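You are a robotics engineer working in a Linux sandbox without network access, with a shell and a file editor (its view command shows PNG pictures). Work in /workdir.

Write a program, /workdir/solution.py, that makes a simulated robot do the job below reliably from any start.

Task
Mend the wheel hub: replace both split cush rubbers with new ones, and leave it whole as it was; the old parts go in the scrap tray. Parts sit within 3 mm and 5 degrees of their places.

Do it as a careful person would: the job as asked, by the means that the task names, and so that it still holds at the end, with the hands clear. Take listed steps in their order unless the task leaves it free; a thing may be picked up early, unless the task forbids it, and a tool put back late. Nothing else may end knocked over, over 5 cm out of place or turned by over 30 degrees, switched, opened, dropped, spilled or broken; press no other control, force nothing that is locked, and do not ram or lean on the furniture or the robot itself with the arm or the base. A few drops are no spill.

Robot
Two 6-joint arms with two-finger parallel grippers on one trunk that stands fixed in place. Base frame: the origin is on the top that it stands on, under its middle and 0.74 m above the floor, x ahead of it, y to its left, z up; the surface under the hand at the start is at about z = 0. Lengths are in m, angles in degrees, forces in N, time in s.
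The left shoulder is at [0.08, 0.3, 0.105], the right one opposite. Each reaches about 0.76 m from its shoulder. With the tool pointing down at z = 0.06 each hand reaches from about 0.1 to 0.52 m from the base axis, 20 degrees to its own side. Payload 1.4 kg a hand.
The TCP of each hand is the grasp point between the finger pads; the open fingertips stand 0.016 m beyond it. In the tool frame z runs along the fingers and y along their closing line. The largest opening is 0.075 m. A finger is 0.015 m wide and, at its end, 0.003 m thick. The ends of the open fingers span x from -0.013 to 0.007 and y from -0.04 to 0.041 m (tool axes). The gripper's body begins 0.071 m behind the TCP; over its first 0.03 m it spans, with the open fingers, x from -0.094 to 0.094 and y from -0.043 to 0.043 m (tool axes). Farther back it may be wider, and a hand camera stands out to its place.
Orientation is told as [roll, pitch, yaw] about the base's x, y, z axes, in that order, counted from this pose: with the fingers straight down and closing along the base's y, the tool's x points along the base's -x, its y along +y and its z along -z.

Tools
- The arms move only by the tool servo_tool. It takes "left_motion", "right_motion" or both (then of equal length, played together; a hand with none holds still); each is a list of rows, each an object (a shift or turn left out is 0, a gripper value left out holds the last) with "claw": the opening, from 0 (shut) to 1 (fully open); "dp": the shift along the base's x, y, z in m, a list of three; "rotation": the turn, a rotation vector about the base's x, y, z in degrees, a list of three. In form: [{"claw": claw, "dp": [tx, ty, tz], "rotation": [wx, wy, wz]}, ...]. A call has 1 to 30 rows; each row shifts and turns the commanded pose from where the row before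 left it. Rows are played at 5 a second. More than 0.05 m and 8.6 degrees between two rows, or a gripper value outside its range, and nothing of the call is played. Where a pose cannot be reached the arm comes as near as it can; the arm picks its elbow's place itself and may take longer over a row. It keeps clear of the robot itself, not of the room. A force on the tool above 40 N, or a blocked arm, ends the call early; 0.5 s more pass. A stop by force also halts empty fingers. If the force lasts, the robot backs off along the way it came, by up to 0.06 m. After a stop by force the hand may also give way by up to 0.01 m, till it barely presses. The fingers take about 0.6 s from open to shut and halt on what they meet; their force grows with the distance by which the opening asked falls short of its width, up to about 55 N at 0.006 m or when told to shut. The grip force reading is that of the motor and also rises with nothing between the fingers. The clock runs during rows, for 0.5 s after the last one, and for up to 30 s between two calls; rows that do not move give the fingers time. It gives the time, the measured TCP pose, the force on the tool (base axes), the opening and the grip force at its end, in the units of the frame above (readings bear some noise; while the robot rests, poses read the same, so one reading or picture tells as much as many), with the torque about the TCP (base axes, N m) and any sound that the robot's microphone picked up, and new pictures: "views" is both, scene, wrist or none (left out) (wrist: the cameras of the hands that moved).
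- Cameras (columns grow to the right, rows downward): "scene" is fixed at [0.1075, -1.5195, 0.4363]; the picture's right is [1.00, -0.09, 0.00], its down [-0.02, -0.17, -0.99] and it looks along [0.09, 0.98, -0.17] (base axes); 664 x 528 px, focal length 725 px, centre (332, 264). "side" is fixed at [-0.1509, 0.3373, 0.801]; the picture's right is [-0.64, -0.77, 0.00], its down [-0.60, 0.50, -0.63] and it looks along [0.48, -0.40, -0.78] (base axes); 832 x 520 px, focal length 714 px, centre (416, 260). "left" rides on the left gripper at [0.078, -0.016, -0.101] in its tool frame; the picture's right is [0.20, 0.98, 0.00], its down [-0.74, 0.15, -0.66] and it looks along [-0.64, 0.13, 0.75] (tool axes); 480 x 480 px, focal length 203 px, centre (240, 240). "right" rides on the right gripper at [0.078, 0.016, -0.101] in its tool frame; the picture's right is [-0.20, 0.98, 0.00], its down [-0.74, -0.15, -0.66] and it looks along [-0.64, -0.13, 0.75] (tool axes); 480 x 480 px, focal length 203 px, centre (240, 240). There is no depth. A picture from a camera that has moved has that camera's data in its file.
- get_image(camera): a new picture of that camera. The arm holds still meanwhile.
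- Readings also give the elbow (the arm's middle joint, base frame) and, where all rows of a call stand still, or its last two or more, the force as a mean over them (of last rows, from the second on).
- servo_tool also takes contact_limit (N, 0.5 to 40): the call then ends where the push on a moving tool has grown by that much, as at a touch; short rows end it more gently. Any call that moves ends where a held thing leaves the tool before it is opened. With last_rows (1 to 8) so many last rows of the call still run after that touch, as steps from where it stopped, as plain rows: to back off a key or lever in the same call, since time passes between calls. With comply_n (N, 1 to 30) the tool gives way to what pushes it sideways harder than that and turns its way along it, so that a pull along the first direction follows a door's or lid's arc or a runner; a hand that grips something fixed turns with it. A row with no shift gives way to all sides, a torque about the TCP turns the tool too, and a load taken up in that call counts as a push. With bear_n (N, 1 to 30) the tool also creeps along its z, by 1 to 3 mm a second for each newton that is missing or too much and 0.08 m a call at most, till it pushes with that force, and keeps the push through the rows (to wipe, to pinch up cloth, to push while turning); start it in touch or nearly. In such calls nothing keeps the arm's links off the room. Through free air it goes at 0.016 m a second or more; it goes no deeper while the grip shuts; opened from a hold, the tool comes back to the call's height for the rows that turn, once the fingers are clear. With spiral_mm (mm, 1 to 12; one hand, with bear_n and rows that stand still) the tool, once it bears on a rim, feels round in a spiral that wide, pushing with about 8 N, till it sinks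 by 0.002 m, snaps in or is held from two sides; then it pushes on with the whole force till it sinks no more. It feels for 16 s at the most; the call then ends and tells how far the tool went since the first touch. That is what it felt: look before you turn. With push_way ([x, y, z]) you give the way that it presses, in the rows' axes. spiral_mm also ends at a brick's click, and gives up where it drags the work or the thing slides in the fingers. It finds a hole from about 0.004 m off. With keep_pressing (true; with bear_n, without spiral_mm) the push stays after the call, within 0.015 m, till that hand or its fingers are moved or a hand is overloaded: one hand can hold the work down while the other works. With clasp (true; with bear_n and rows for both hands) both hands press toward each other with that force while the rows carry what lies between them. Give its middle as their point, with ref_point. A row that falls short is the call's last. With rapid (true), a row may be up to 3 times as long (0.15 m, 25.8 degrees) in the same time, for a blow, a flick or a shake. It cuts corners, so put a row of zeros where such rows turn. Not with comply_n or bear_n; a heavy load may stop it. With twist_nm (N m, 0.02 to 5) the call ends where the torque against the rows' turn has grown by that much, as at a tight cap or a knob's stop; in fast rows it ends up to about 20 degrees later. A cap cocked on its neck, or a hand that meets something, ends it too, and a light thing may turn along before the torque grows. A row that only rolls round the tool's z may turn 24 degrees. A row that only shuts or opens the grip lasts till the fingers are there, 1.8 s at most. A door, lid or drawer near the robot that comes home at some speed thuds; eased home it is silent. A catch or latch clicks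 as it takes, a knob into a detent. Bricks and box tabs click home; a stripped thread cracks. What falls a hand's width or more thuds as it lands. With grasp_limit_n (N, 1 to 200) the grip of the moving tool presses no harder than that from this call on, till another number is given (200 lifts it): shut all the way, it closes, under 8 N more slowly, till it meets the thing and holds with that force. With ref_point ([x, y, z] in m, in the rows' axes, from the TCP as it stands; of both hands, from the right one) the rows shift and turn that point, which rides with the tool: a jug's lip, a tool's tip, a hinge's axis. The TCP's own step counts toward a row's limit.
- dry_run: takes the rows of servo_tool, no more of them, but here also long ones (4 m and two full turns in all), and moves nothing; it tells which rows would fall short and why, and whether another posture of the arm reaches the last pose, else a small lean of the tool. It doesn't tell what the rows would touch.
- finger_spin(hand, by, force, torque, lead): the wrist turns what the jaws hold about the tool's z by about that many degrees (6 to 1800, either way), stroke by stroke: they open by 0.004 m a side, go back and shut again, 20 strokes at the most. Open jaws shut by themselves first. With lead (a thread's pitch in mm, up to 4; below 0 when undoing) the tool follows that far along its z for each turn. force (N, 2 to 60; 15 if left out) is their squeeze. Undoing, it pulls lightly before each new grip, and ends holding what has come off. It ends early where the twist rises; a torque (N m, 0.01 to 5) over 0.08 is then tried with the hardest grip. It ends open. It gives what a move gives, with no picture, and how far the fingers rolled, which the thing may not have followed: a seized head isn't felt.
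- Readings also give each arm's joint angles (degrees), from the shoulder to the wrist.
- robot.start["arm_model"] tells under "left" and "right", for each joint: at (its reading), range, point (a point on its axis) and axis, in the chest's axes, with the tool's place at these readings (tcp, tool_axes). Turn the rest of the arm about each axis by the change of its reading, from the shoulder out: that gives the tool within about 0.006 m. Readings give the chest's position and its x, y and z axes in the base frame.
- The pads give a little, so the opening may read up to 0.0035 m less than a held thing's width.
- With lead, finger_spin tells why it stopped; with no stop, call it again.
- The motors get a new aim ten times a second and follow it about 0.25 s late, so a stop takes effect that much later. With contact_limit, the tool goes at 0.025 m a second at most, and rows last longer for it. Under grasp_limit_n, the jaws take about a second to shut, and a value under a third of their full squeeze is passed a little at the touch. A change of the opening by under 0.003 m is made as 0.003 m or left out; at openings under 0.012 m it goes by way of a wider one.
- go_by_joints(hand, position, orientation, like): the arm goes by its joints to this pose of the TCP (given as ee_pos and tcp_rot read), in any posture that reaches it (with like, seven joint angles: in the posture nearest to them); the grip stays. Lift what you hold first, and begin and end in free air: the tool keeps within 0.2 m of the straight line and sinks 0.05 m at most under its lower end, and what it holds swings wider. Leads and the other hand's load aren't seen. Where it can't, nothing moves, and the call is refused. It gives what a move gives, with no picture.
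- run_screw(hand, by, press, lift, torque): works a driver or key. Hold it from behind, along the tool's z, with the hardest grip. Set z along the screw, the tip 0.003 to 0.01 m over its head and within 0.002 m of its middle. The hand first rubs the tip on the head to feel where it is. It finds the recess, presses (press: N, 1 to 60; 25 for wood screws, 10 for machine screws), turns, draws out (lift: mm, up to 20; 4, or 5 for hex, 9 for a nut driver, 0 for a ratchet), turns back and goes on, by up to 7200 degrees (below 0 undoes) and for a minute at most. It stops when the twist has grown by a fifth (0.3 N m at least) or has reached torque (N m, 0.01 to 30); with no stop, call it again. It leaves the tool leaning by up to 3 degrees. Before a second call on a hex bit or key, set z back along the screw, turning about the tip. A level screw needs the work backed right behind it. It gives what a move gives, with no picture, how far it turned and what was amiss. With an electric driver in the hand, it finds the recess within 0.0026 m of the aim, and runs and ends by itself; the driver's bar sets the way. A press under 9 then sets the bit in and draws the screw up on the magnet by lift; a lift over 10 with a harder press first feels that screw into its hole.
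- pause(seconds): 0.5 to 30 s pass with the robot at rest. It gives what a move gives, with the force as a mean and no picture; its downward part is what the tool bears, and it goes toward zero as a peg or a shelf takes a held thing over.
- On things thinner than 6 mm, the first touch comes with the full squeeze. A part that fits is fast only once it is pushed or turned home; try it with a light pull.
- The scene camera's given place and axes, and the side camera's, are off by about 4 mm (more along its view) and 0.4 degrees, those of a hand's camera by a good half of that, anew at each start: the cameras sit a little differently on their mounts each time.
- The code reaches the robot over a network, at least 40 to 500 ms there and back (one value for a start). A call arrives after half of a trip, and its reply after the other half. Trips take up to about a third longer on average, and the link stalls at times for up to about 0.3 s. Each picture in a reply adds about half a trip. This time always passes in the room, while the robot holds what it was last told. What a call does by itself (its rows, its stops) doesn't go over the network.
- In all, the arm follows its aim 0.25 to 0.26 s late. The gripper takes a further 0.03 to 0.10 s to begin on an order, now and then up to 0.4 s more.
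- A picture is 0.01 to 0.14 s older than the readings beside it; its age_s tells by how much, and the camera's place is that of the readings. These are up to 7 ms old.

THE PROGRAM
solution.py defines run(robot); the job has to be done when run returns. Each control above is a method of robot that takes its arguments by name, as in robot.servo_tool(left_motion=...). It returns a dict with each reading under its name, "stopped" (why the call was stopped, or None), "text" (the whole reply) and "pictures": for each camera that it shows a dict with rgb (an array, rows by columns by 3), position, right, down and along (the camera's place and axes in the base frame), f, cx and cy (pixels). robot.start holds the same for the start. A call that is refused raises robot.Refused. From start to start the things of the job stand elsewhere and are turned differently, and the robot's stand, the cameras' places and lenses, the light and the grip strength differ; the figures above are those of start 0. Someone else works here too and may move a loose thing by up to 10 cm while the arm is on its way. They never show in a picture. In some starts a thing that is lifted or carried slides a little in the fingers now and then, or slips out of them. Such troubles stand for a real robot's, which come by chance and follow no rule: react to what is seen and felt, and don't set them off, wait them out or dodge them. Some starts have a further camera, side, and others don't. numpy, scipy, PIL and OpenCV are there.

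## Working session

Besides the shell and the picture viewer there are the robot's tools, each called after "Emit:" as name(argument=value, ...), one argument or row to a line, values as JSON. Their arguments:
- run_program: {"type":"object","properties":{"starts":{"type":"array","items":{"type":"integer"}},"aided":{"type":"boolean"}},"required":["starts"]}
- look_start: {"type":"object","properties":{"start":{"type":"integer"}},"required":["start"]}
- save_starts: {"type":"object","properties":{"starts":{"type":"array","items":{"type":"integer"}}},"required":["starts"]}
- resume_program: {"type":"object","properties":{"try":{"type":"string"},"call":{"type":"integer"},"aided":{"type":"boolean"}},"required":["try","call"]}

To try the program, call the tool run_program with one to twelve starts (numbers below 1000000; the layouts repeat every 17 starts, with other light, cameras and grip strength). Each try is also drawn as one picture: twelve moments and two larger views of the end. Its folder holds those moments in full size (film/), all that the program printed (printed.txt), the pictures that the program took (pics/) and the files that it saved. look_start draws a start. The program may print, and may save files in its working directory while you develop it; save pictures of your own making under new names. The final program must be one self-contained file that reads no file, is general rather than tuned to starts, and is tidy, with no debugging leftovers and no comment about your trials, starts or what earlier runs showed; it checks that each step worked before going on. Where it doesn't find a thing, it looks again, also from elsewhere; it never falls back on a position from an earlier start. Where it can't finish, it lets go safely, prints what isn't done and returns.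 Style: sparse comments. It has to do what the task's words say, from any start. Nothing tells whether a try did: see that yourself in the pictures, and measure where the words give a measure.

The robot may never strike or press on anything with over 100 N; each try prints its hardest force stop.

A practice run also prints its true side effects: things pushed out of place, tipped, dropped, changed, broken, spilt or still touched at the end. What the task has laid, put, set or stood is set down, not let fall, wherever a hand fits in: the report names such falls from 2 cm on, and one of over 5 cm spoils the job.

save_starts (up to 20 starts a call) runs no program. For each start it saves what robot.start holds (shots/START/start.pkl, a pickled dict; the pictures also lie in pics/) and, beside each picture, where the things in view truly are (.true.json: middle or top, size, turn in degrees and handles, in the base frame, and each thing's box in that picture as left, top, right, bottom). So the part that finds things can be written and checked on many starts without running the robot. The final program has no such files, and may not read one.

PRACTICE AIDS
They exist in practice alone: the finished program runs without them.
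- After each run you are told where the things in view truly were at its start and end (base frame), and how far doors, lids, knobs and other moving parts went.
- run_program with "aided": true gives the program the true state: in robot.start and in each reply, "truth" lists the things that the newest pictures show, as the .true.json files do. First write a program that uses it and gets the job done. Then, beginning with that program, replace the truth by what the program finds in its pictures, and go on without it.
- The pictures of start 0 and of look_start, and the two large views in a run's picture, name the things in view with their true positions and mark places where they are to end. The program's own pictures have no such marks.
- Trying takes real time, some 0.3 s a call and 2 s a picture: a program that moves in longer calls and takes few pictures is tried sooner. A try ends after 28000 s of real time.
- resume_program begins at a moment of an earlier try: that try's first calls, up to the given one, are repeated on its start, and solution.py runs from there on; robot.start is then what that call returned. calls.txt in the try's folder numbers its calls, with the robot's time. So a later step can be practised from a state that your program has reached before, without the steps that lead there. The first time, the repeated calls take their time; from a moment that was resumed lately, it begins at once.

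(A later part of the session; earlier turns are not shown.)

```bash
cd /workdir && ls && wc -l src/*.py && cat src/1_geometry.py src/2_vision.py
```

```text
base.py
build.py
crop.py
e_cal.py
e_ins.py
e_pull.py
e_push.py
e_survey.py
ed.py
fitdim.py
fitfing.py
lg.py
mont.py
pics
runs
shots
sm.py
solution.py
src
src_v1
start0
t_cal.py
t_cal2.py
t_cal3.py
t_cal4.py
t_cal5.py
t_edge.py
t_fk.py
t_held.py
t_kinds.py
t_mask.py
t_rub.py
t_run.py
t_shape.py
t_sq.py
t_sq2.py
t_survey.py
t_tray.py
t_truth.py
util.py
v
vis.py
  109 src/1_geometry.py
  259 src/2_vision.py
  177 src/3_find.py
  109 src/4_kinematics.py
  163 src/5_arm.py
   95 src/6_scene.py
  198 src/7_bench.py
  385 src/8_job.py
   70 src/9_dbg.py
 1565 total
"""Replace the split cush rubbers of a wheel hub, guided by the hand cameras."""
import itertools

import cv2
import numpy as np
from scipy.optimize import least_squares
from scipy.spatial.distance import cdist
from scipy.spatial.transform import Rotation

X, Y, Z = np.eye(3)
DEG = np.pi / 180
inv = np.linalg.inv
norm = np.linalg.norm

# Part sizes. Hub and carrier share one frame when assembled, with its origin on the bench.
FACE_Z, RIM_R, FLANGE_R, FLANGE_Z, FOOT_Z, FLANGE_T = 0.0626, 0.066, 0.076, 0.0446, 0.0084, 0.004
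POCKET_R, SEAT_Z, PROUD_Z = 0.0163, 0.048, 0.076
RUBBER_R, RUBBER_H, BEVEL = 0.01475, 0.028, 0.0009
PIN_Z, PLATE_Z, PLATE_T, BOLT_Z, BOSS_Z, SPACER_Z = 0.056, 0.09, 0.0055, 0.0963, 0.108, 0.126
TIP_R, ROOT_R, RECESS_R, BOSS_R, SPACER_R, BOLT_R = 0.0839, 0.0765, 0.036, 0.024, 0.013, 0.0069
TEETH, FIFTH = 40, 72 * DEG
TRAY_HALF, TRAY_FLOOR, TRAY_H = np.array([0.075, 0.055]), 0.004, 0.03
LEAFLET_HALF, LEAFLET_H, LEAFLET_RUN, LEAFLET_DEPTH = 0.21, 0.265, 0.15, 0.193


class Retry(Exception):
    """A step did not work; look again and try anew."""


class Dropped(Retry):
    """What an arm held has left its fingers."""


class Stuck(Exception):
    """The job cannot be finished."""


def turn(vector):
    return Rotation.from_rotvec(vector).as_matrix()


def spin(axis, angle):
    return turn(np.multiply.outer(angle, axis).reshape(-1, 3)).reshape(np.shape(angle) + (3, 3))


def rotvec(R):
    return Rotation.from_matrix(R).as_rotvec()


def swing(a, b):
    """The rotation vector that turns the axis a onto the nearer end of the axis b."""
    b = b if a @ b >= 0 else -b
    return unit(np.cross(a, b)) * np.arccos(min(1.0, a @ b))


def pose(p=(0, 0, 0), R=np.eye(3)):
    T = np.zeros(np.broadcast_shapes(np.shape(p)[:-1], np.shape(R)[:-2]) + (4, 4))
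    T[..., :3, :3], T[..., :3, 3], T[..., 3, 3] = R, p, 1
    return T


def apply(T, P):
    P = np.asarray(P, float)
    if P.ndim == 1:
        return T[..., :3, :3] @ P + T[..., :3, 3]
    return P @ np.swapaxes(T[..., :3, :3], -1, -2) + T[..., None, :3, 3]


def raised(T, height):
    return pose(Z * height) @ T


def yaw_of(T):
    return np.arctan2(T[1, 0] - T[0, 1], T[0, 0] + T[1, 1])


def tilt_of(T):
    return np.arccos(np.clip(T[2, 2], -1, 1))


def upright(xy, z=0.0, yaw=0.0):
    return pose((xy[0], xy[1], z), spin(Z, yaw))


def wrap(angle, period=2 * np.pi):
    return (angle + period / 2) % period - period / 2


def unit(v):
    return v / np.maximum(norm(v, axis=-1, keepdims=True), 1e-12)


def polar(r, angle, z):
    return np.stack(np.broadcast_arrays(r * np.cos(angle), r * np.sin(angle), z), -1).astype(float)


def ring(r, z, n, phase=0.0):
    return polar(r, phase + np.arange(n) * 2 * np.pi / n, z)


def lattice(*axes):
    return np.stack(np.meshgrid(*axes, indexing="ij"), -1).reshape(-1, len(axes)).astype(float)


def ramp(value, low, high):
    return np.clip((value - low) / (high - low), 0, 1)


POCKETS, MIDDLE = ring(0.046, 0, 5), Z * RUBBER_H / 2


class View:
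    """A picture with its camera pose and maps of colour classes (+1 yes, -1 no, 0 hidden)."""

    def __init__(self, picture):
        self.picture = picture  # dbg
        self.arm = None
        self.image = cv2.GaussianBlur(np.asarray(picture["rgb"], np.float32), (0, 0), 0.6)
        U, _, V = np.linalg.svd(np.array([picture["right"], picture["down"], picture["along"]]).T)
        self.T = pose(picture["position"], U @ V)
        self.f = float(picture["f"])
        self.centre = np.array([picture["cx"], picture["cy"]]) - 0.5
        self.open = np.ones(self.image.shape[:2], np.float32)
        r, g, b = cv2.split(cv2.GaussianBlur(self.image, (0, 0), 0.8) + 4)
        red, blue = np.log(r / g), np.log(b / g)
        green = ramp(red, -0.14, -0.26) * ramp(red + blue, -0.13, -0.28) * ramp(blue, 0.2, 0.1)
        bench = np.median(g[green > 0.8]) if (green > 0.8).sum() > 500 else np.median(g)
        dark = ramp(g / bench, 0.85, 0.6) * ramp(red - blue, 0.35, 0.2)
        green *= ramp(g / bench, 0.3, 0.5)
        scarlet = ramp(red, 0.4, 0.65) * ramp(blue, -0.55, -0.4)
        warm = ramp(red - blue, 0.1, 0.3) * ramp(red, -0.08, 0.02) * (1 - scarlet)
        black = dark * (1 - green)
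        self.classes = {"bench": green, "red": scarlet, "warm": warm, "black": black,
                        "tan": warm * ramp(blue, -0.65, -0.45),
                        "grey": (1 - green) * (1 - warm) * (1 - scarlet) * (1 - black)}

    @property
    def eye(self):
        return self.T[:3, 3]

    def project(self, P):
        q = (P - self.eye) @ self.T[:3, :3]
        return self.centre + self.f * q[..., :2] / np.maximum(q[..., 2:], 1e-4)

    @staticmethod
    def sample(image, uv):
        grid = np.clip(uv, -1e4, 1e4).astype(np.float32).reshape(-1, uv.shape[-2], 2)
        return cv2.remap(image, grid, None, cv2.INTER_LINEAR).reshape(uv.shape[:-1] + image.shape[2:])

    def shows(self, name, P):
        return self.sample((2 * self.classes[name] - 1) * self.open, self.project(P))

    def colours(self, P):
        uv = self.project(P)
        return self.sample(self.image, uv)[self.sample(self.open, uv) > 0.99] + 4

    def share(self, P):
        """How much of these points is in sight."""
        return (self.sample(self.open, self.project(P)) > 0.99).mean()

    def cover(self, P):
        """Mark the outline round these points as hidden."""
        outline = cv2.convexHull(np.clip(self.project(P), -5e3, 5e3).round().astype(np.int32))
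        cv2.fillConvexPoly(self.open, outline, 0)


def search(views, T, terms, spread, pivot=(0, 0, 0), first=600):
    """Random search round T for the pose at which the marked points show the expected colours."""
    random = np.random.default_rng(0)
    spread = np.array(spread, float)
    for level in range(9):
        step = random.uniform(-1, 1, (300 if level else first, 6)) * spread * 0.55 ** level
        step[0] = 0
        centre = apply(T, pivot)
        poses = pose(centre + step[:, :3], turn(step[:, 3:])) @ pose(-centre) @ T
        score = sum(weight * view.shows(name, apply(poses, P)).mean(1)
                    for name, P, weight in terms for view in views)
        T = poses[score.argmax()]
    return T, score.max() / sum(abs(weight) for _, _, weight in terms)


def best_yaw(view, T, terms):
    poses = T @ pose(R=spin(Z, np.arange(-36, 36) * DEG))
    return poses[sum(weight * view.shows(name, apply(poses, P)).mean(1) for name, P, weight in terms).argmax()]


def on_pockets(r, z, n):
    return (POCKETS[:, None] + ring(r, z, n)).reshape(-1, 3)


def frame_of(half, z, n=6):
    side = np.linspace(-1, 1, n)
    flat = np.vstack([lattice(side, [-1, 1]), lattice([-1, 1], side)]) * half
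    return np.column_stack([flat, np.full(len(flat), z)])


CARRIER_DISC = [("warm", np.vstack([ring(r, PLATE_Z, 24, r * 99) for r in (0.057, 0.066, 0.074)]), 1.0),
                ("warm", np.vstack([ring(r, PLATE_Z - 0.003, 24, r * 99) for r in (0.089, 0.096)]), -0.8),
                ("warm", np.vstack([ring(r, PLATE_Z, 12) for r in (0.015, 0.031)]), -0.6)]
CARRIER_BOLTS = [("warm", on_pockets(0.004, BOLT_Z - 0.002, 5), -0.5),
                 ("warm", np.vstack([ring(0.046, PLATE_Z, 5, a * DEG) for a in (16, 36, 56)]), 0.3)]
HUB_DISC = [("bench", np.vstack([ring(0.062, FACE_Z, 24), ring(0.072, FLANGE_Z, 24), ring(0.072, FOOT_Z, 24)]), -1.0),
            ("bench", np.vstack([ring(0.084, z, 24, z * 99) for z in (FOOT_Z, FLANGE_Z)]), 0.6),
            ("grey", np.vstack([ring(0.02, FACE_Z, 12), ring(0.008, FACE_Z, 6)]), 0.8)]
HUB_RUBBERS = [("grey", on_pockets(0.0105, PROUD_Z - 0.003, 8), -1.0),
               ("grey", np.vstack([ring(r, FACE_Z + 0.003, 5, FIFTH / 2) for r in (0.035, 0.046, 0.057)]), 0.6)]
TRAY_DISC = [("red", np.vstack([ring(0.015, 0.015, 8), ring(0.04, 0.015, 16)]), 1.0), ("red", ring(0.11, 0.015, 24), -0.5)]
TRAY_SHAPE = [("red", np.vstack([frame_of(TRAY_HALF * 0.5, TRAY_FLOOR), frame_of(TRAY_HALF - 0.007, 0.026)]), 1.0),
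              ("red", np.vstack([frame_of(TRAY_HALF + 0.008, z) for z in (0, TRAY_H)]), -1.0)]
SLOPE = np.array([[1, 0, LEAFLET_H / LEAFLET_RUN], Y, Z])
LEAFLET_SHAPE = [("bench", lattice([0.004, 0.012, 0.03, 0.06], np.linspace(-0.2, 0.2, 21), [0]) @ SLOPE, -1.0),
                 ("bench", lattice([-0.006, -0.015], np.linspace(-0.2, 0.2, 21), [0]), 0.8),
                 ("bench", lattice([0.005, 0.02], [-0.24, -0.222, 0.222, 0.24], [0]) @ SLOPE, 0.25)]

# Edge models are rows of point, tangent, colour step from outside to inside (0: any), and visibility.
WARMER, DARKER = np.array([1.0, 0, -1]), np.array([-0.5, -0.5, -0.5])
GREYER, BLACKER, REDDER = np.array([1.0, -1, 1]), np.array([0.5, -1.5, 0.5]), np.array([0.6, -0.4, -0.2])
STEP = {"good": DARKER, "split": WARMER, "empty": np.zeros(3)}
RUBBER_PROFILE = np.array([(RUBBER_R - BEVEL, RUBBER_H), (RUBBER_R, RUBBER_H - BEVEL), (RUBBER_R, BEVEL), (RUBBER_R - BEVEL, 0)])
RUBBER = np.vstack([ring(r, z, 36) for r, z in RUBBER_PROFILE])
CARRIER = np.vstack([ring(TIP_R + 0.001, z, 40) for z in (PLATE_Z, PLATE_Z - PLATE_T)] + [ring(0.015, SPACER_Z, 12)])
TRAY = np.vstack([ring(0.008, z, 16) + (*corner * (TRAY_HALF - 0.008), 0)
                  for corner in lattice([-1, 1], [-1, 1]) for z in (0, TRAY_H)])


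def edge_rows(P, tangent, colour, visible=True):
    return np.column_stack([P, np.broadcast_to(tangent, P.shape), np.broadcast_to(colour, P.shape),
                            np.broadcast_to(visible, len(P))])


def hidden(P, eye, cylinders):
    ray, out = eye - P, np.zeros(len(P), bool)
    for x, y, r, low, high in cylinders:
        near, far = np.maximum((low - P[:, 2]) / ray[:, 2], 0), np.minimum((high - P[:, 2]) / ray[:, 2], 1)
        offset = P[:, :2] - (x, y)
        t = -(offset * ray[:, :2]).sum(1) / np.maximum((ray[:, :2] ** 2).sum(1), 1e-12)
        t = np.clip(t, near, np.maximum(near, far))
        out |= (far > near + 1e-4) & (norm(offset + t[:, None] * ray[:, :2], axis=1) < r)
    return out


def seen_on(P, eye, z):
    return P + (eye - P) * ((z - P[:, 2]) / (eye[2] - P[:, 2]))[:, None]


def outline(eye, centre, profile, colour, n, cylinders=(), wanted=None):
    """The silhouette of a round thing with this (radius, height) profile, listed from the top down."""
    out, profile = ring(1, 0, n), np.array(profile)
    reach, steps = ((eye - centre) * out).sum(1)[:, None], np.diff(profile, axis=0)
    facing = (eye[2] - profile[:-1, 1]) * steps[:, 0] > (reach - profile[:-1, 0]) * steps[:, 1]
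    corner = np.cumprod(facing, 1).sum(1)
    P = centre + out * profile[corner, :1] + profile[corner, 1:] * Z
    return edge_rows(P, np.cross(Z, out), colour, (corner < (wanted or len(profile))) & ~hidden(P, eye, cylinders))


def carrier_edges(eye):
    angles = ((np.arange(TEETH)[:, None] + [-0.3, -0.1, 0.1, 0.3]) * 2 * np.pi / TEETH).ravel()
    corners = polar(np.tile([ROOT_R, TIP_R, TIP_R, ROOT_R], TEETH), angles, PLATE_Z)
    sides = np.roll(corners, -1, 0) - corners
    flank = np.arange(4 * TEETH) % 4 != 1
    P, tangent = (corners + sides / 2)[flank], unit(sides)[flank]
    out = np.cross(tangent, Z)
    P[:, 2] -= PLATE_T * (((eye - P) * out).sum(1) > 0)
    tower = [(0, 0, BOSS_R + 0.002, 0.08, BOSS_Z + 0.001), (0, 0, SPACER_R + 0.002, 0.1, SPACER_Z + 0.001)]
    visible = ~hidden(P, eye, tower)
    for z in PLATE_Z - PLATE_T * np.array([0, 0.5, 1]):
        q = seen_on(P + 0.0012 * out, eye, z)
        phase = np.abs(wrap(np.arctan2(q[:, 1], q[:, 0]) * TEETH / (2 * np.pi), 1))
        visible &= norm(q[:, :2], axis=1) > np.interp(phase, [0.1, 0.3], [TIP_R, ROOT_R])
    bolts = [(x, y, BOLT_R + 0.0015, 0.08, BOLT_Z) for x, y, _ in POCKETS]
    recess = outline(eye, 0 * Z, [(RECESS_R, PLATE_Z)], -WARMER, 40, tower + bolts)
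    recess[:, 2] -= PLATE_T * (((eye - recess[:, :3]) * recess[:, :3])[:, :2].sum(1) < 0)
    heads = [outline(eye, c, [(BOLT_R, BOLT_Z), (BOLT_R, PLATE_Z)], -WARMER, 12, tower) for c in POCKETS]
    return np.vstack([edge_rows(P, tangent, WARMER, visible), recess] + heads)


def hub_edges(eye, kinds):
    """kinds tells for each pocket what it holds: good, split, empty, or None where that is not known."""
    rubbers = [(x, y, RUBBER_R + 0.0015, 0.06, PROUD_Z + 0.001)
               for (x, y, _), kind in zip(POCKETS, kinds) if kind != "empty"]
    drum = [(0, 0, RIM_R + 0.001, 0.04, FACE_Z)]
    rows = []
    for centre, kind in zip(POCKETS, kinds):
        others = [c for c in rubbers if norm(centre[:2] - c[:2]) > 0.01]
        if kind is not None:
            mouth = outline(eye, centre, [(POCKET_R, FACE_Z)], STEP[kind], 28, others)
            mouth[:, 9] *= ring(1, 0, 28) @ (eye - centre) > 0.03
            rows.append(mouth)
        if kind in ("good", "split"):
            rows.append(outline(eye, centre, RUBBER_PROFILE + (0, SEAT_Z), STEP[kind], 28, others, 2))
    rim = outline(eye, 0 * Z, [(RIM_R, FACE_Z), (RIM_R, FLANGE_Z)], GREYER, 72, rubbers, 1)
    flange = outline(eye, 0 * Z, [(FLANGE_R, FLANGE_Z), (FLANGE_R, FLANGE_Z - FLANGE_T)], GREYER, 72, rubbers + drum)
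    for edges, z in ((rim, FLANGE_Z), (flange, FOOT_Z)):
        edges[:, 9] *= norm(seen_on(edges[:, :3], eye, z)[:, :2], axis=1) > FLANGE_R + 0.002
    foot = outline(eye, 0 * Z, [(FLANGE_R, FOOT_Z), (FLANGE_R, FOOT_Z - FLANGE_T)], GREYER, 72,
                   drum + [(0, 0, FLANGE_R + 0.001, FLANGE_Z - FLANGE_T - 0.001, FLANGE_Z + 0.001)])
    return np.vstack(rows + [rim, flange, foot])


def silhouette(eye, P, colour, n=56):
    """The outline of the convex body round these points."""
    ray = unit(P.mean(0) - eye)
    across = unit(np.cross(ray, (0.3, 0.5, 0.1)))
    flat = (P - eye) @ np.array([across, np.cross(ray, across)]).T / ((P - eye) @ ray)[:, None]
    hull = cv2.convexHull(flat.astype(np.float32), clockwise=True, returnPoints=False)[:, 0]
    hull = np.r_[hull, hull[0]]
    way = np.r_[0, np.cumsum(norm(np.diff(flat[hull], axis=0), axis=1))]
    side, share = np.divmod(np.interp((np.arange(n) + 0.5) / n * way[-1], way, np.arange(len(way))), 1)
    start, step = P[hull[side.astype(int)]], np.diff(P[hull], axis=0)[side.astype(int)]
    return edge_rows(start + share[:, None] * step, unit(step), colour)


def finger_lines(side, opening):
    """The outer and the inner outline of a finger in the tool frame."""
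    outer = np.array([(0.008, 0.0016, 0.013), (0.0079, 0.004, 0), (0.0078, 0.007, -0.015),
                      (0.0077, 0.0135, -0.03), (0.0076, 0.0198, -0.045)])
    inner = np.array([(-0.0068, 0, 0.012), (-0.0174, 0, 0), (-0.0277, 0, -0.015), (-0.038, 0, -0.03)])
    return [(line + Y * opening / 2) * (1, side, 1) for line in (outer, inner)]


def finger_edges(opening):
    along = np.linspace(0.1, 0.9, 5)
    return np.vstack([edge_rows(a + np.outer(along, b - a), unit(b - a), 0 * Z)
                      for side in (1, -1) for line in finger_lines(side, opening) for a, b in zip(line, line[1:])])


def match_edges(view, T, edges, reach):
    """For each model edge, the nearest fitting edge in the picture across it."""
    uv = view.project(apply(T, edges[:, :3]))
    tangent = unit(view.project(apply(T, edges[:, :3] + 1e-4 * edges[:, 3:6])) - uv)
    normal = np.column_stack([-tangent[:, 1], tangent[:, 0]])
    offsets = np.arange(-reach - 1, reach + 1.01, 0.5)
    grid = uv[:, None] + offsets[:, None] * normal[:, None]
    profile, clear = view.sample(view.image, grid), view.sample(view.open, grid) > 0.99
    step, colour = profile[:, :-2] - profile[:, 2:], edges[:, None, 6:9]
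    strength = np.where(colour.any(2), (step * colour).sum(2), norm(step, axis=2))
    before, here, after = strength[:, :-2], strength[:, 1:-1], strength[:, 2:]
    peak = (here >= before) & (here >= after) & clear[:, :-4] & clear[:, 4:]
    score = np.where(peak, here * np.exp(-0.5 * (offsets[2:-2] / reach) ** 2), 0)
    best = np.arange(len(score)), score.argmax(1)
    bend = np.minimum(before[best] - 2 * here[best] + after[best], -1e-6)
    offset = offsets[2:-2][best[1]] + 0.25 * np.clip((before[best] - after[best]) / bend, -1, 1)
    seen = (edges[:, 9] > 0) & clear[:, len(offsets) // 2]
    return uv + offset[:, None] * normal, normal, ramp(score[best], 3, 12) * seen, seen


def track(view, T, model, pivot, reaches=(5, 4, 3, 2, 2), doubt=(0.03, 0.1)):
    """Fit the pose of an edge model. Gives the pose and the share of its edges in view that fit."""
    start = T
    prior = 0.3 / np.repeat(doubt, 6 // len(doubt)) ** 2
    for reach in reaches:
        edges = model(apply(inv(T), view.eye))
        goal, normal, weight, seen = match_edges(view, T, edges, reach)
        for _ in range(5):
            P, centre = apply(T, edges[:, :3]), apply(T, pivot)
            q = apply(inv(view.T), P)
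            depth = np.maximum(q[:, 2:], 0.01)
            error = ((goal - view.project(P)) * normal).sum(1)
            slope = np.hstack([normal, -(normal * q[:, :2]).sum(1, keepdims=True) / depth]) * view.f / depth
            slope = slope @ view.T[:3, :3].T
            J = np.hstack([slope, np.cross(P - centre, slope)])
            trust = weight / (1 + (error / (0.35 * reach)) ** 2) ** 2
            back = np.r_[apply(start, pivot) - centre, rotvec(start[:3, :3] @ T[:3, :3].T)]
            step = np.linalg.solve(J.T @ (J * trust[:, None]) + np.diag(prior), J.T @ (trust * error) + prior * back)
            T = pose(centre + step[:3], turn(step[3:])) @ pose(-centre) @ T
    fitting = (weight > 0.2) & (np.abs(error) < 1)
    view.drawn = getattr(view, "drawn", []) + [(view.project(apply(T, edges[seen, :3])), fitting[seen])]  # dbg
    return T, fitting.sum() / max(seen.sum(), 0.15 * len(seen))
```

```bash
cd /workdir && cat src/3_find.py
```

```text
def find_carrier(view, guess, spans=(0.015, 0.05, 0.14)):
    pivot = Z * PLATE_Z
    for span in spans:
        doubt = min(span, 0.05)
        T, _ = search([view], guess, CARRIER_DISC, (span, span, doubt / 2, 3 * doubt, 3 * doubt, 0), pivot, first=2500)
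        T = best_yaw(view, T, CARRIER_BOLTS)
        T, _ = search([view], T, CARRIER_DISC + CARRIER_BOLTS, (0.003, 0.003, 0.008, 0.06, 0.06, 0.05), pivot)
        starts = [guess] + [T @ pose(R=spin(Z, twist * DEG)) for twist in (0, -3, 3)]
        fits = [track(view, start, carrier_edges, pivot) for start in starts]
        T, quality = max(fits, key=lambda fit: fit[1])
        say("      carrier", brief(T, PLATE_Z), round(quality, 2))  # dbg
        if quality > 0.65:
            track(view, T, carrier_edges, pivot, (2,))  # dbg
            view.drawn = view.drawn[-1:]  # dbg
            return nearest_turn(T, guess)
    return None


def nearest_turn(T, guess):
    """Of the five like poses of hub or carrier, the one nearest to the guess."""
    twist = yaw_of(inv(guess) @ T)
    return T @ pose(R=spin(Z, wrap(twist, FIFTH) - twist))


def pocket_kinds(view, T):
    """What each pocket holds, told by its colour against that of the hub's face."""
    face = view.colours(apply(T, np.vstack([ring(r, FACE_Z, 5, FIFTH / 2) for r in (0.02, 0.03, 0.04, 0.05, 0.058)])))
    kinds = [None] * 5
    for pocket, centre in enumerate(POCKETS):
        top = view.colours(apply(T, centre + np.vstack([ring(r, PROUD_Z, 24) for r in (0.009, 0.012)])))
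        if len(top) < 20 or len(face) < 8:
            continue
        whole = view.colours(apply(T, centre + np.vstack([ring(r, z, 12) for r in (0.002, 0.005, 0.009, 0.013)
                                                          for z in (PROUD_Z, 0.07)])))
        grey = np.percentile(face, 65, axis=0)
        tint, shade = np.median(top, 0) / grey, np.median(whole[:, 1]) / grey[1]
        kinds[pocket] = "split" if tint[0] > 1.2 * tint[2] else "good" if shade < 0.52 else "empty" if shade > 0.68 else None
    return kinds


def track_hub(view, guess, kinds):
    T, quality = track(view, guess, lambda eye: hub_edges(eye, kinds), Z * FACE_Z, (7, 5, 4, 3, 2, 2), (0.01, 0.03))
    say("      hub", brief(T, FACE_Z), round(quality, 2))  # dbg
    return T if quality > 0.75 else None


def find_hub(view, guess, spans=(0.012, 0.05, 0.14)):
    pivot = Z * FACE_Z
    for span in spans:
        T = guess
        if span > 0.02:
            T, _ = search([view], T, HUB_DISC, (span, span, 0, 0, 0, 0), pivot, first=1500)
            T = best_yaw(view, T, HUB_RUBBERS)
        T, _ = search([view], T, HUB_DISC + HUB_RUBBERS, (0.012, 0.012, 0.006, 0.03, 0.03, 0.1), pivot)
        T, _ = track(view, T, lambda eye: hub_edges(eye, pocket_kinds(view, T)), pivot, (6, 5, 4))
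        kinds = pocket_kinds(view, T)
        T = track_hub(view, T, kinds)
        if T is not None and sum(kind in ("good", "split") for kind in kinds) >= 2:
            return nearest_turn(T, guess)
    return None


BENCH_X, BENCH_Y, CELL = np.arange(-0.15, 0.62, 0.004), np.arange(-0.5, 0.75, 0.004), 0.004
BENCH = lattice(BENCH_X, BENCH_Y, [0]).reshape(len(BENCH_X), len(BENCH_Y), 3)


def bare_bench(views):
    """The cells of the bench that some picture shows bare."""
    return np.any([cv2.blur(view.shows("bench", BENCH), (3, 3)) > 0.6 for view in views], 0)


def bench_end(bare):
    """How far to the left the bench goes."""
    return BENCH_Y[bare.sum(0) > 8].max()


def spot_rubbers(views, kind, ground="bench"):
    """Places where something of a rubber's size and colour is on this ground, with scores, the surest first."""
    colour = "tan" if kind == "split" else "black"
    middle = BENCH + MIDDLE + Z * TRAY_FLOOR * (ground == "red")
    score = np.zeros(BENCH.shape[:2])
    for view in views:
        cells = np.nonzero(cv2.blur(view.shows(colour, middle), (5, 5)) > 0.05)
        if not 0 < len(cells[0]) < 30000:
            continue
        ray = unit(middle[cells] - view.eye)
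        across = unit(np.cross(ray, Z + 1e-3 * X))
        axes = np.stack([across, np.cross(ray, across), ray], 1)
        inside, around = (ring(r, 0, 16) @ axes + middle[cells][:, None] for r in (0.012, 0.025))
        score[cells] += (ramp(-view.shows(ground, inside).mean(1), 0.3, 1)
                         * ramp(view.shows(colour, inside).mean(1), -0.6, 0)
                         * ramp(view.shows(ground, around).mean(1), -0.2, 1))
    for view in views:
        score *= cv2.blur(view.shows(ground, middle), (9, 9)) < 0.9
    score = cv2.GaussianBlur(score, (3, 3), 0)
    places = []
    while score.max() > 0.2 and len(places) < 8:
        place = BENCH[np.unravel_index(score.argmax(), score.shape)]
        places.append((place[:2], score.max()))
        score[norm(BENCH - place, axis=2) < 0.033] = 0
    return places


def find_rubber(view, guess, kind, span):
    """A rubber that stands or lies on the bench within span of the guess."""
    def model(eye):
        return silhouette(eye, RUBBER, WARMER if kind == "split" else BLACKER)

    pivot, reaches = Z * RUBBER_H / 2, (6, 4, 3, 2, 2)
    places = [place for place, _ in spot_rubbers([view], kind) if norm(place - guess[:2]) < span]
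    for place in sorted(places, key=lambda place: norm(place - guess[:2])):
        fits = [track(view, upright(place), model, pivot, reaches, (0.01, 0.01, 0.003, 0.005, 0.005, 0.005))]
        if fits[0][1] < 0.9:
            for yaw in np.arange(0, 180, 20) * DEG:
                T = upright(place, RUBBER_R, yaw) @ pose(R=spin(Y, np.pi / 2)) @ pose(-pivot)
                fits.append(track(view, T, model, pivot, reaches, (0.01, 0.01, 0.003, 0.005, 0.005, 0.3)))
        T, quality = max(fits, key=lambda fit: fit[1])
        say("      rubber", brief(T, 0.014), [round(float(fit[1]), 2) for fit in fits])  # dbg
        track(view, T, model, pivot, (2,), (1e-5, 1e-5))  # dbg
        view.drawn = view.drawn[-1:]  # dbg
        if quality > 0.65 and abs(apply(T, pivot)[2] - RUBBER_H / 2) < 0.012:
            return T
    return None


def seat_height(view, seat, shape=RUBBER):
    """How far a good rubber stands out of this seat."""
    def model(eye):
        edges = silhouette(eye, shape, 0 * Z, 80)
        return edges[edges[:, 2] > FACE_Z - SEAT_Z + 0.004]

    fits = [track(view, raised(seat, height), model, 0 * Z, (4, 3, 2, 2), (1e-5, 1e-5, 0.005, 1e-4, 1e-4, 1e-4))
            for height in (0, 0.005, 0.011)]
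    T, quality = max(fits, key=lambda fit: fit[1])
    track(view, T, model, 0 * Z, (2,), (1e-5, 1e-5))  # dbg
    view.drawn = view.drawn[:-4] + view.drawn[-1:]  # dbg
    say("      seat", [(round(1000 * float((fit[0] - seat)[2, 3]), 1), round(float(fit[1]), 2)) for fit in fits])  # dbg
    return (T - seat)[2, 3] if quality > 0.5 else np.inf


def spot(views, terms, height=0.0):
    """The three likeliest places over the bench for a round pattern."""
    grid = BENCH[::2, ::2].reshape(-1, 3) + Z * height
    score = sum(weight * view.shows(name, grid[:, None] + P[::2]).mean(1) for name, P, weight in terms for view in views)
    places = []
    for _ in range(3):
        places.append(pose(grid[score.argmax()]))
        score[norm(grid - places[-1][:3, 3], axis=1) < 0.08] = -np.inf
    return places


def find_tray(views, guess=None):
    def fit(view, T):
        T, quality = track(view, T, lambda eye: silhouette(eye, TRAY, REDDER, 120), 0 * Z, (16, 12, 9, 6, 4, 3, 2, 2),
                           (0.03, 0.03, 0.002, 0.005, 0.005, 0.3))
        return upright(T[:2, 3], 0, yaw_of(T)), quality * min(1, view.share(apply(T, TRAY)) / 0.5)

    fits = [] if guess is None else [fit(view, guess) for view in views if view.arm]
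    for place in spot(views, TRAY_DISC):
        if not any(quality > 0.75 for _, quality in fits):
            T, _ = search(views, place, TRAY_SHAPE, (0.05, 0.05, 0, 0, 0, np.pi / 2), first=3000)
            fits += [fit(view, start @ pose(R=spin(Z, yaw))) for view in views if view.arm
                     for start in (T, place) for yaw in np.arange(4) * np.pi / 4]
    T, quality = max(fits, key=lambda fit: fit[1], default=(None, 0))
    say("      tray", T is None or brief(T), round(quality, 2))  # dbg
    return T if quality > 0.55 else None


def find_leaflet(views, hub):
    """The leaflet that stands behind the hub."""
    fits = [search(views, upright(hub[:2, 3] + (0.17, y)), LEAFLET_SHAPE, (0.05, 0.08, 0, 0, 0, 0.2), first=1500)
            for y in (-0.12, 0, 0.12)]
    T, score = max(fits, key=lambda fit: fit[1])
    say("      leaflet", brief(T), [round(float(f[1]), 2) for f in fits])  # dbg
    return T if score > 0.4 else None
```

```bash
cd /workdir && cat src/4_kinematics.py src/5_arm.py
```

```text
JOINT_RANGE = np.array([(-148, 173), (-88, 118), (25, 175), (-88, 88), (2, 178), (-118, 118)]) * DEG
SHOULDER, UPPER_ARM, FOREARM = np.array([0.02, 0, 0.105]), 0.264, np.array([-0.06, 0, 0.245])
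WRIST_LINK, TCP_OFFSET, DOWN = 0.074, np.array([0.044, 0, 0.1663]), np.diag([-1.0, 1, -1])
OPEN, TIP = 0.075, np.array([0, 0, 0.016])

# Balls (x, y, z, radius) that fill the links.
UPPER_BALLS = np.array([(0, 0, z, 0.042) for z in np.linspace(0.06, UPPER_ARM, 5)])
FORE_BALLS = np.array([(-0.06, 0, z, 0.042) for z in np.linspace(0.04, 0.245, 5)])
WRIST_BALLS = np.array([(0, 0, 0.035, 0.04), (-0.051, 0, 0.07, 0.04)])


def hand_balls(side, opening):
    w = opening / 2
    half = np.array([(-0.002, w + 0.003, 0.009, 0.008), (-0.005, w + 0.006, -0.01, 0.012),
                     (-0.012, w + 0.01, -0.033, 0.018), (-0.02, w + 0.012, -0.058, 0.02),
                     (-0.062, w + 0.012, -0.06, 0.022), (-0.025, 0.03, -0.085, 0.023), (-0.066, 0.03, -0.085, 0.025)])
    middle = [(-0.044, 0, -0.12, 0.034), (-0.044, 0, -0.165, 0.036), (0.01, 0, -0.128, 0.014),
              (0.045, -0.01 * side, -0.118, 0.014), (0.08, -0.016 * side, -0.105, 0.02)]
    return np.vstack([half, half * (1, -1, 1, 1), middle])


class Chain:
    """The geometry of an arm whose joints lie at their readings plus offsets."""

    def __init__(self, side, offsets=np.zeros(6), shift=np.zeros(3)):
        self.side, self.offsets, self.base = side, offsets, np.array([0.06, 0.3 * side, 0]) + shift

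    def frames(self, q):
        q, side = np.moveaxis(q + self.offsets, -1, 0), self.side
        upper = pose(self.base, spin(Z, -side * q[0])) @ pose(SHOULDER, spin(Y, q[1]))
        fore = upper @ pose(Z * UPPER_ARM, spin(Y, q[2]))
        wrist = fore @ pose(FOREARM, spin(Y, q[3]))
        hand = wrist @ pose(Z * WRIST_LINK, spin(X, side * (np.pi / 2 - q[4])) @ spin(Z, -side * q[5]))
        return upper, fore, wrist, hand @ pose(TCP_OFFSET)

    def tool(self, q):
        return self.frames(q)[3]

    def joints(self, T):
        """Joint readings for a tool pose. Out of reach, the elbow's is out of its range."""
        x, y, z = np.moveaxis(apply(T, -TCP_OFFSET) - self.base, -1, 0)
        azimuth = np.arctan2(y, x)
        R = spin(Z, -azimuth) @ T[..., :3, :3]
        pitch = np.arctan2(R[..., 0, 2], R[..., 2, 2]) % (2 * np.pi)
        out = np.hypot(x, y) - SHOULDER[0] - WRIST_LINK * np.sin(pitch)
        up = z - SHOULDER[2] - WRIST_LINK * np.cos(pitch)
        fore = norm(FOREARM)
        bend = np.arccos(np.clip((out ** 2 + up ** 2 - UPPER_ARM ** 2 - fore ** 2) / (2 * UPPER_ARM * fore), -1, 1))
        shoulder = np.arctan2(out, up) - np.arctan2(fore * np.sin(bend), UPPER_ARM + fore * np.cos(bend))
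        elbow = bend - np.arctan2(FOREARM[0], FOREARM[2])
        return np.stack([-self.side * azimuth, shoulder, elbow, pitch - shoulder - elbow,
                         np.pi / 2 + self.side * np.arcsin(np.clip(R[..., 1, 2], -1, 1)),
                         -self.side * np.arctan2(R[..., 1, 0], R[..., 1, 1])], -1) - self.offsets

    def balls(self, q, hand):
        """Centres and radii of the balls that fill the arm, from the upper arm to the hand."""
        parts = UPPER_BALLS, FORE_BALLS, WRIST_BALLS, hand
        centres = [apply(frame, balls[:, :3]) for frame, balls in zip(self.frames(q), parts)]
        return np.concatenate(centres, -2), np.concatenate([balls[:, 3] for balls in parts])

    def perch(self, azimuth, reach, height, lean):
        """A posture in free air; the azimuth counts toward the robot's middle."""
        yaw = -self.side * azimuth * DEG
        return within_range(self.joints(stance(self.base + polar(reach, yaw, height), yaw, lean * DEG)))


def joint_margin(q):
    return np.minimum(q - JOINT_RANGE[:, 0], JOINT_RANGE[:, 1] - q).min(-1)


def within_range(q):
    return np.clip(q, JOINT_RANGE[:, 0] + 1.5 * DEG, JOINT_RANGE[:, 1] - 1.5 * DEG)


def stance(point, yaw, lean, tool_point=(0, 0, 0)):
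    """The tool pose with tool_point at point, the pads upright and the fingers leaning toward yaw."""
    return pose(point, spin(Z, yaw) @ spin(Y, -np.asarray(lean)) @ DOWN) @ pose(-np.asarray(tool_point))


def outside(*excess):
    """Signed distance from a convex body, given how far a point exceeds its bounds."""
    excess = np.array(np.broadcast_arrays(*excess))
    return norm(np.maximum(excess, 0), axis=0) + np.minimum(excess.max(0), 0)


def to_post(P, radius, top):
    return outside(norm(P[..., :2], axis=-1) - radius, P[..., 2] - top)


def to_rod(P, a, b, radius):
    share = np.clip(((P - a) * (b - a)).sum(-1, keepdims=True) / ((b - a) ** 2).sum(-1, keepdims=True), 0, 1)
    return norm(P - a - share * (b - a), axis=-1) - radius


def to_tray(P):
    x, y, z = np.moveaxis(np.abs(P), -1, 0)
    return outside(np.abs(outside(x - TRAY_HALF[0] + 0.002, y - TRAY_HALF[1] + 0.002)) - 0.003, z - TRAY_H)


def to_leaflet(P):
    x, y, z = np.moveaxis(P, -1, 0)
    front = (z * LEAFLET_RUN - x * LEAFLET_H) / np.hypot(LEAFLET_RUN, LEAFLET_H)
    return outside(np.max([front, z - LEAFLET_H - 0.01, x - LEAFLET_DEPTH], 0), np.abs(y) - LEAFLET_HALF - 0.01)


def to_mast(P):
    return np.minimum(to_post(P, 0.055, 0.1), to_rod(P, 0.08 * Z, np.array([-0.18, 0, 0.56]), 0.025))


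def gripper_outlines(opening):
    """Point sets in the tool frame whose outlines hide the gripper in its camera's picture."""
    outlines = [lattice([-0.1, -0.002], [-0.052, 0.052], [-0.11, -0.06]),
                lattice([-0.1, -0.005], [-0.045, 0.045], [-0.2, -0.1])]
    for side in (1, -1):
        root = (lattice([-0.085, 0.008], [0, 0.028], [-0.06]) + Y * opening / 2) * (1, side, 1)
        tip = (lattice([-0.004, 0.008], [0, 0.002], [0.016]) + Y * opening / 2) * (1, side, 1)
        outlines.append(np.vstack(finger_lines(side, opening) + [root, tip]))
    return outlines


class Arm:
    """One arm with its camera. read is the tool pose as the motors tell it, T the corrected one."""

    def __init__(self, robot, name):
        self.robot, self.name, self.side = robot, name, 1 if name == "left" else -1
        self.chain = self.nominal = Chain(self.side)
        self.load = self.hold = self.grasped = None
        self.mount_errors = []
        self.note(robot.start)
        self.aim = self.home = self.first_q = self.q
        self.first_place = self.read[:3, 3]

    def note(self, reply):
        R = Rotation.from_euler("xyz", reply[f"{self.name}_tcp_rot"], degrees=True).as_matrix()
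        self.read = pose(reply[f"{self.name}_ee_pos"], R @ DOWN)
        self.q = self.nominal.joints(self.read)
        self.width = float(reply[f"{self.name}_gripper_width"])
        self.force = np.array(reply[f"{self.name}_force"], float)
        self.picture = (reply.get("pictures") or {}).get(self.name)
        self.stopped = reply.get("stopped")
        record(self, reply)  # dbg

    @property
    def T(self):
        return self.chain.tool(self.q)

    def corrected(self, errors):
        """The chain with these joint offsets and this position error in the first posture."""
        drift = Chain(self.side, errors[:6]).tool(self.first_q)[:3, 3] - self.first_place
        return Chain(self.side, errors[:6], errors[6:] - drift)

    def look(self):
        if self.picture is None:
            self.send([{"dp": [0, 0, 0]}], views="wrist")
        view, self.picture = View(self.picture), None
        view.T = inv(self.read) @ view.T
        if self.load is None and self.width > OPEN - 0.001:
            self.find_fingers(view)
        view.T = view.mount = pose(np.median(self.mount_errors or [0 * Z], 0)) @ view.T
        for points in gripper_outlines(self.width):
            view.cover(points)
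        view.open = cv2.erode(view.open, np.ones((3, 3)))
        view.arm, view.q, view.T = self, self.q, self.T @ view.mount
        keep(self, view)  # dbg
        return view

    def find_fingers(self, view):
        T, quality = track(view, np.eye(4), lambda eye: finger_edges(self.width), 0 * Z,
                           (9, 7, 5, 4, 3, 2, 2), doubt=(0.005, 1e-4))
        view.drawn = []  # dbg
        if quality > 0.6:
            self.mount_errors.append(-T[:3, 3])

    def send(self, rows, **options):
        self.note(self.robot.servo_tool(**{f"{self.name}_motion": rows}, **options))
        if self.load is None:
            return
        if self.stopped and "contact_limit" not in options:
            self.note({**self.robot.pause(seconds=1.0), "stopped": self.stopped})
        if self.width < (0.04 if self.load.kind == "carrier" else 0.016):
            raise Dropped(f"the fingers do not hold the {self.load}")

    def play(self, start, postures, opening=None, look=False, **options):
        """Go on from the start posture through these postures, one a row."""
        poses = self.nominal.tool(np.vstack([start, postures, postures[-1]]))
        rows = [{"dp": (b - a)[:3, 3].tolist(), "rotation": (rotvec(b[:3, :3] @ a[:3, :3].T) / DEG).tolist()}
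                for a, b in zip(poses, poses[1:])]
        if opening is not None:
            rows[0]["claw"] = min(1.0, opening / OPEN)
        for first in range(0, len(rows), 30):
            views = "wrist" if look and first + 30 >= len(rows) else "none"
            self.send(rows[first:first + 30], views=views, **options)
            if self.stopped:
                break
        self.aim = self.q if self.stopped else postures[-1]

    def follow(self, waypoints, **options):
        """Go by the joints from posture to posture."""
        pace, postures = 0.035 if self.load is None else 0.025, []
        for a, b in zip([self.q] + waypoints, waypoints):
            fine = self.nominal.tool(np.linspace(a, b, 9))
            shift = norm(np.diff(fine[:, :3, 3], axis=0), axis=1).max()
            angle = norm(rotvec(fine[1:, :3, :3] @ np.swapaxes(fine[:-1, :3, :3], 1, 2)), axis=1).max()
            postures.extend(np.linspace(a, b, int(8 * max(shift / pace, angle / (6 * DEG))) + 2)[1:])
        self.play(self.q, postures, **options)

    def glide(self, *goals, pace=0.012, touching=False, **options):
        """Go straight to each tool pose. In touch, the way starts at the last aim, which the soft arm trails."""
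        start, poses = self.aim if touching else self.q, []
        for a, b in zip((self.chain.tool(start),) + goals, goals):
            shift, angle = (b - a)[:3, 3], rotvec(b[:3, :3] @ a[:3, :3].T)
            rows = int(max(norm(shift) / pace, norm(angle) / (3 * DEG))) + 1
            share = np.minimum(np.arange(1, rows + (1 if b is goals[-1] else 4))[:, None] / rows, 1)
            poses.extend(pose(a[:3, 3] + share * shift, turn(share * angle) @ a[:3, :3]))
        self.play(start, within_range(self.chain.joints(np.array(poses))), **options)
        say("      glide off", ((self.T - b)[:3, 3] * 1000).round(1), (rotvec(self.T[:3, :3] @ b[:3, :3].T) / DEG).round(1))  # dbg

    def settle(self, goal, within=0.0008, **options):
        """Go to a tool pose in free air and correct what is left over."""
        for _ in range(3):
            self.glide(goal, **options)
            if norm((self.T - goal)[:3, 3]) < within or self.stopped:
                break

    def grip(self, opening, force=200, look=False):
        self.send([{"claw": min(1.0, opening / OPEN)}, {"dp": [0, 0, 0]}],
                  grasp_limit_n=force, views="wrist" if look else "none")


class Calibration:
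    """Learns the errors of both arms' readings from sights of parts that stand upright on the bench."""

    DOUBT = np.r_[np.array([0.4, 0.4, 0.4, 4, 3, 4]) * DEG, 0.003, 0.003, 0.003]

    def __init__(self, arms):
        self.arms, self.errors, self.sights = arms, np.zeros((2, 9)), []

    def count(self, arm):
        return sum(sight[0] is arm for sight in self.sights)

    def learn(self, view, T, pivot, height, unmoved=False):
        """T has its pivot at this height; all unmoved sights show one and the same pose. Gives T corrected."""
        seen = inv(view.arm.chain.tool(view.q)) @ T
        known = self.count(view.arm) > 1
        if tilt_of(T) > (4 if known else 14) * DEG or abs(apply(T, pivot)[2] - height) > (0.012 if known else 0.04):
            return T
        weight = min(1.0, 0.2 / norm(apply(T, pivot) - view.eye)) ** 1.5
        self.sights.append((view.arm, view.q, seen @ pose(pivot), height, weight, unmoved))
        self.sights = [sight for age, sight in enumerate(self.sights[::-1]) if sight[5] or age < 16][::-1]
        arms, q, things, heights, weights, shared = (np.array(column) for column in zip(*self.sights))

        def misfit(errors):
            P = things.copy()
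            for arm, own in zip(self.arms, errors.reshape(2, 9)):
                if (arms == arm).any():
                    P[arms == arm] = arm.corrected(own).tool(q[arms == arm]) @ things[arms == arm]
            level = np.column_stack([P[:, :2, 2] / (0.3 * DEG), (P[:, 2, 3] - heights) / 0.001]) * weights[:, None]
            flat = np.column_stack([P[:, :2, 3] / 0.0015, wrap(np.arctan2(P[:, 1, 0], P[:, 0, 0]) - yaw_of(T)) / (0.4 * DEG)])[shared]
            if shared.any():
                flat = (flat - np.average(flat, 0, weights[shared] ** 2)) * weights[shared, None]
            return np.r_[level.ravel(), flat.ravel(), (errors.reshape(2, 9) / self.DOUBT).ravel()]

        fit = least_squares(misfit, self.errors.ravel(), x_scale=np.tile(self.DOUBT, 2), loss="soft_l1", f_scale=2, max_nfev=12)
        self.errors = fit.x.reshape(2, 9)
        for arm, own in zip(self.arms, self.errors):
            arm.chain = arm.corrected(own)
        view.T = view.arm.chain.tool(view.q) @ view.mount
        own = self.errors[self.arms.index(view.arm)]  # dbg
        say("      offsets", view.arm.name, (own[:6] / DEG).round(1), (own[6:] * 1000).round(1), "was", brief(T, pivot[2]), "now", brief(view.arm.chain.tool(view.q) @ seen, pivot[2]))  # dbg
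        return view.arm.chain.tool(view.q) @ seen
```

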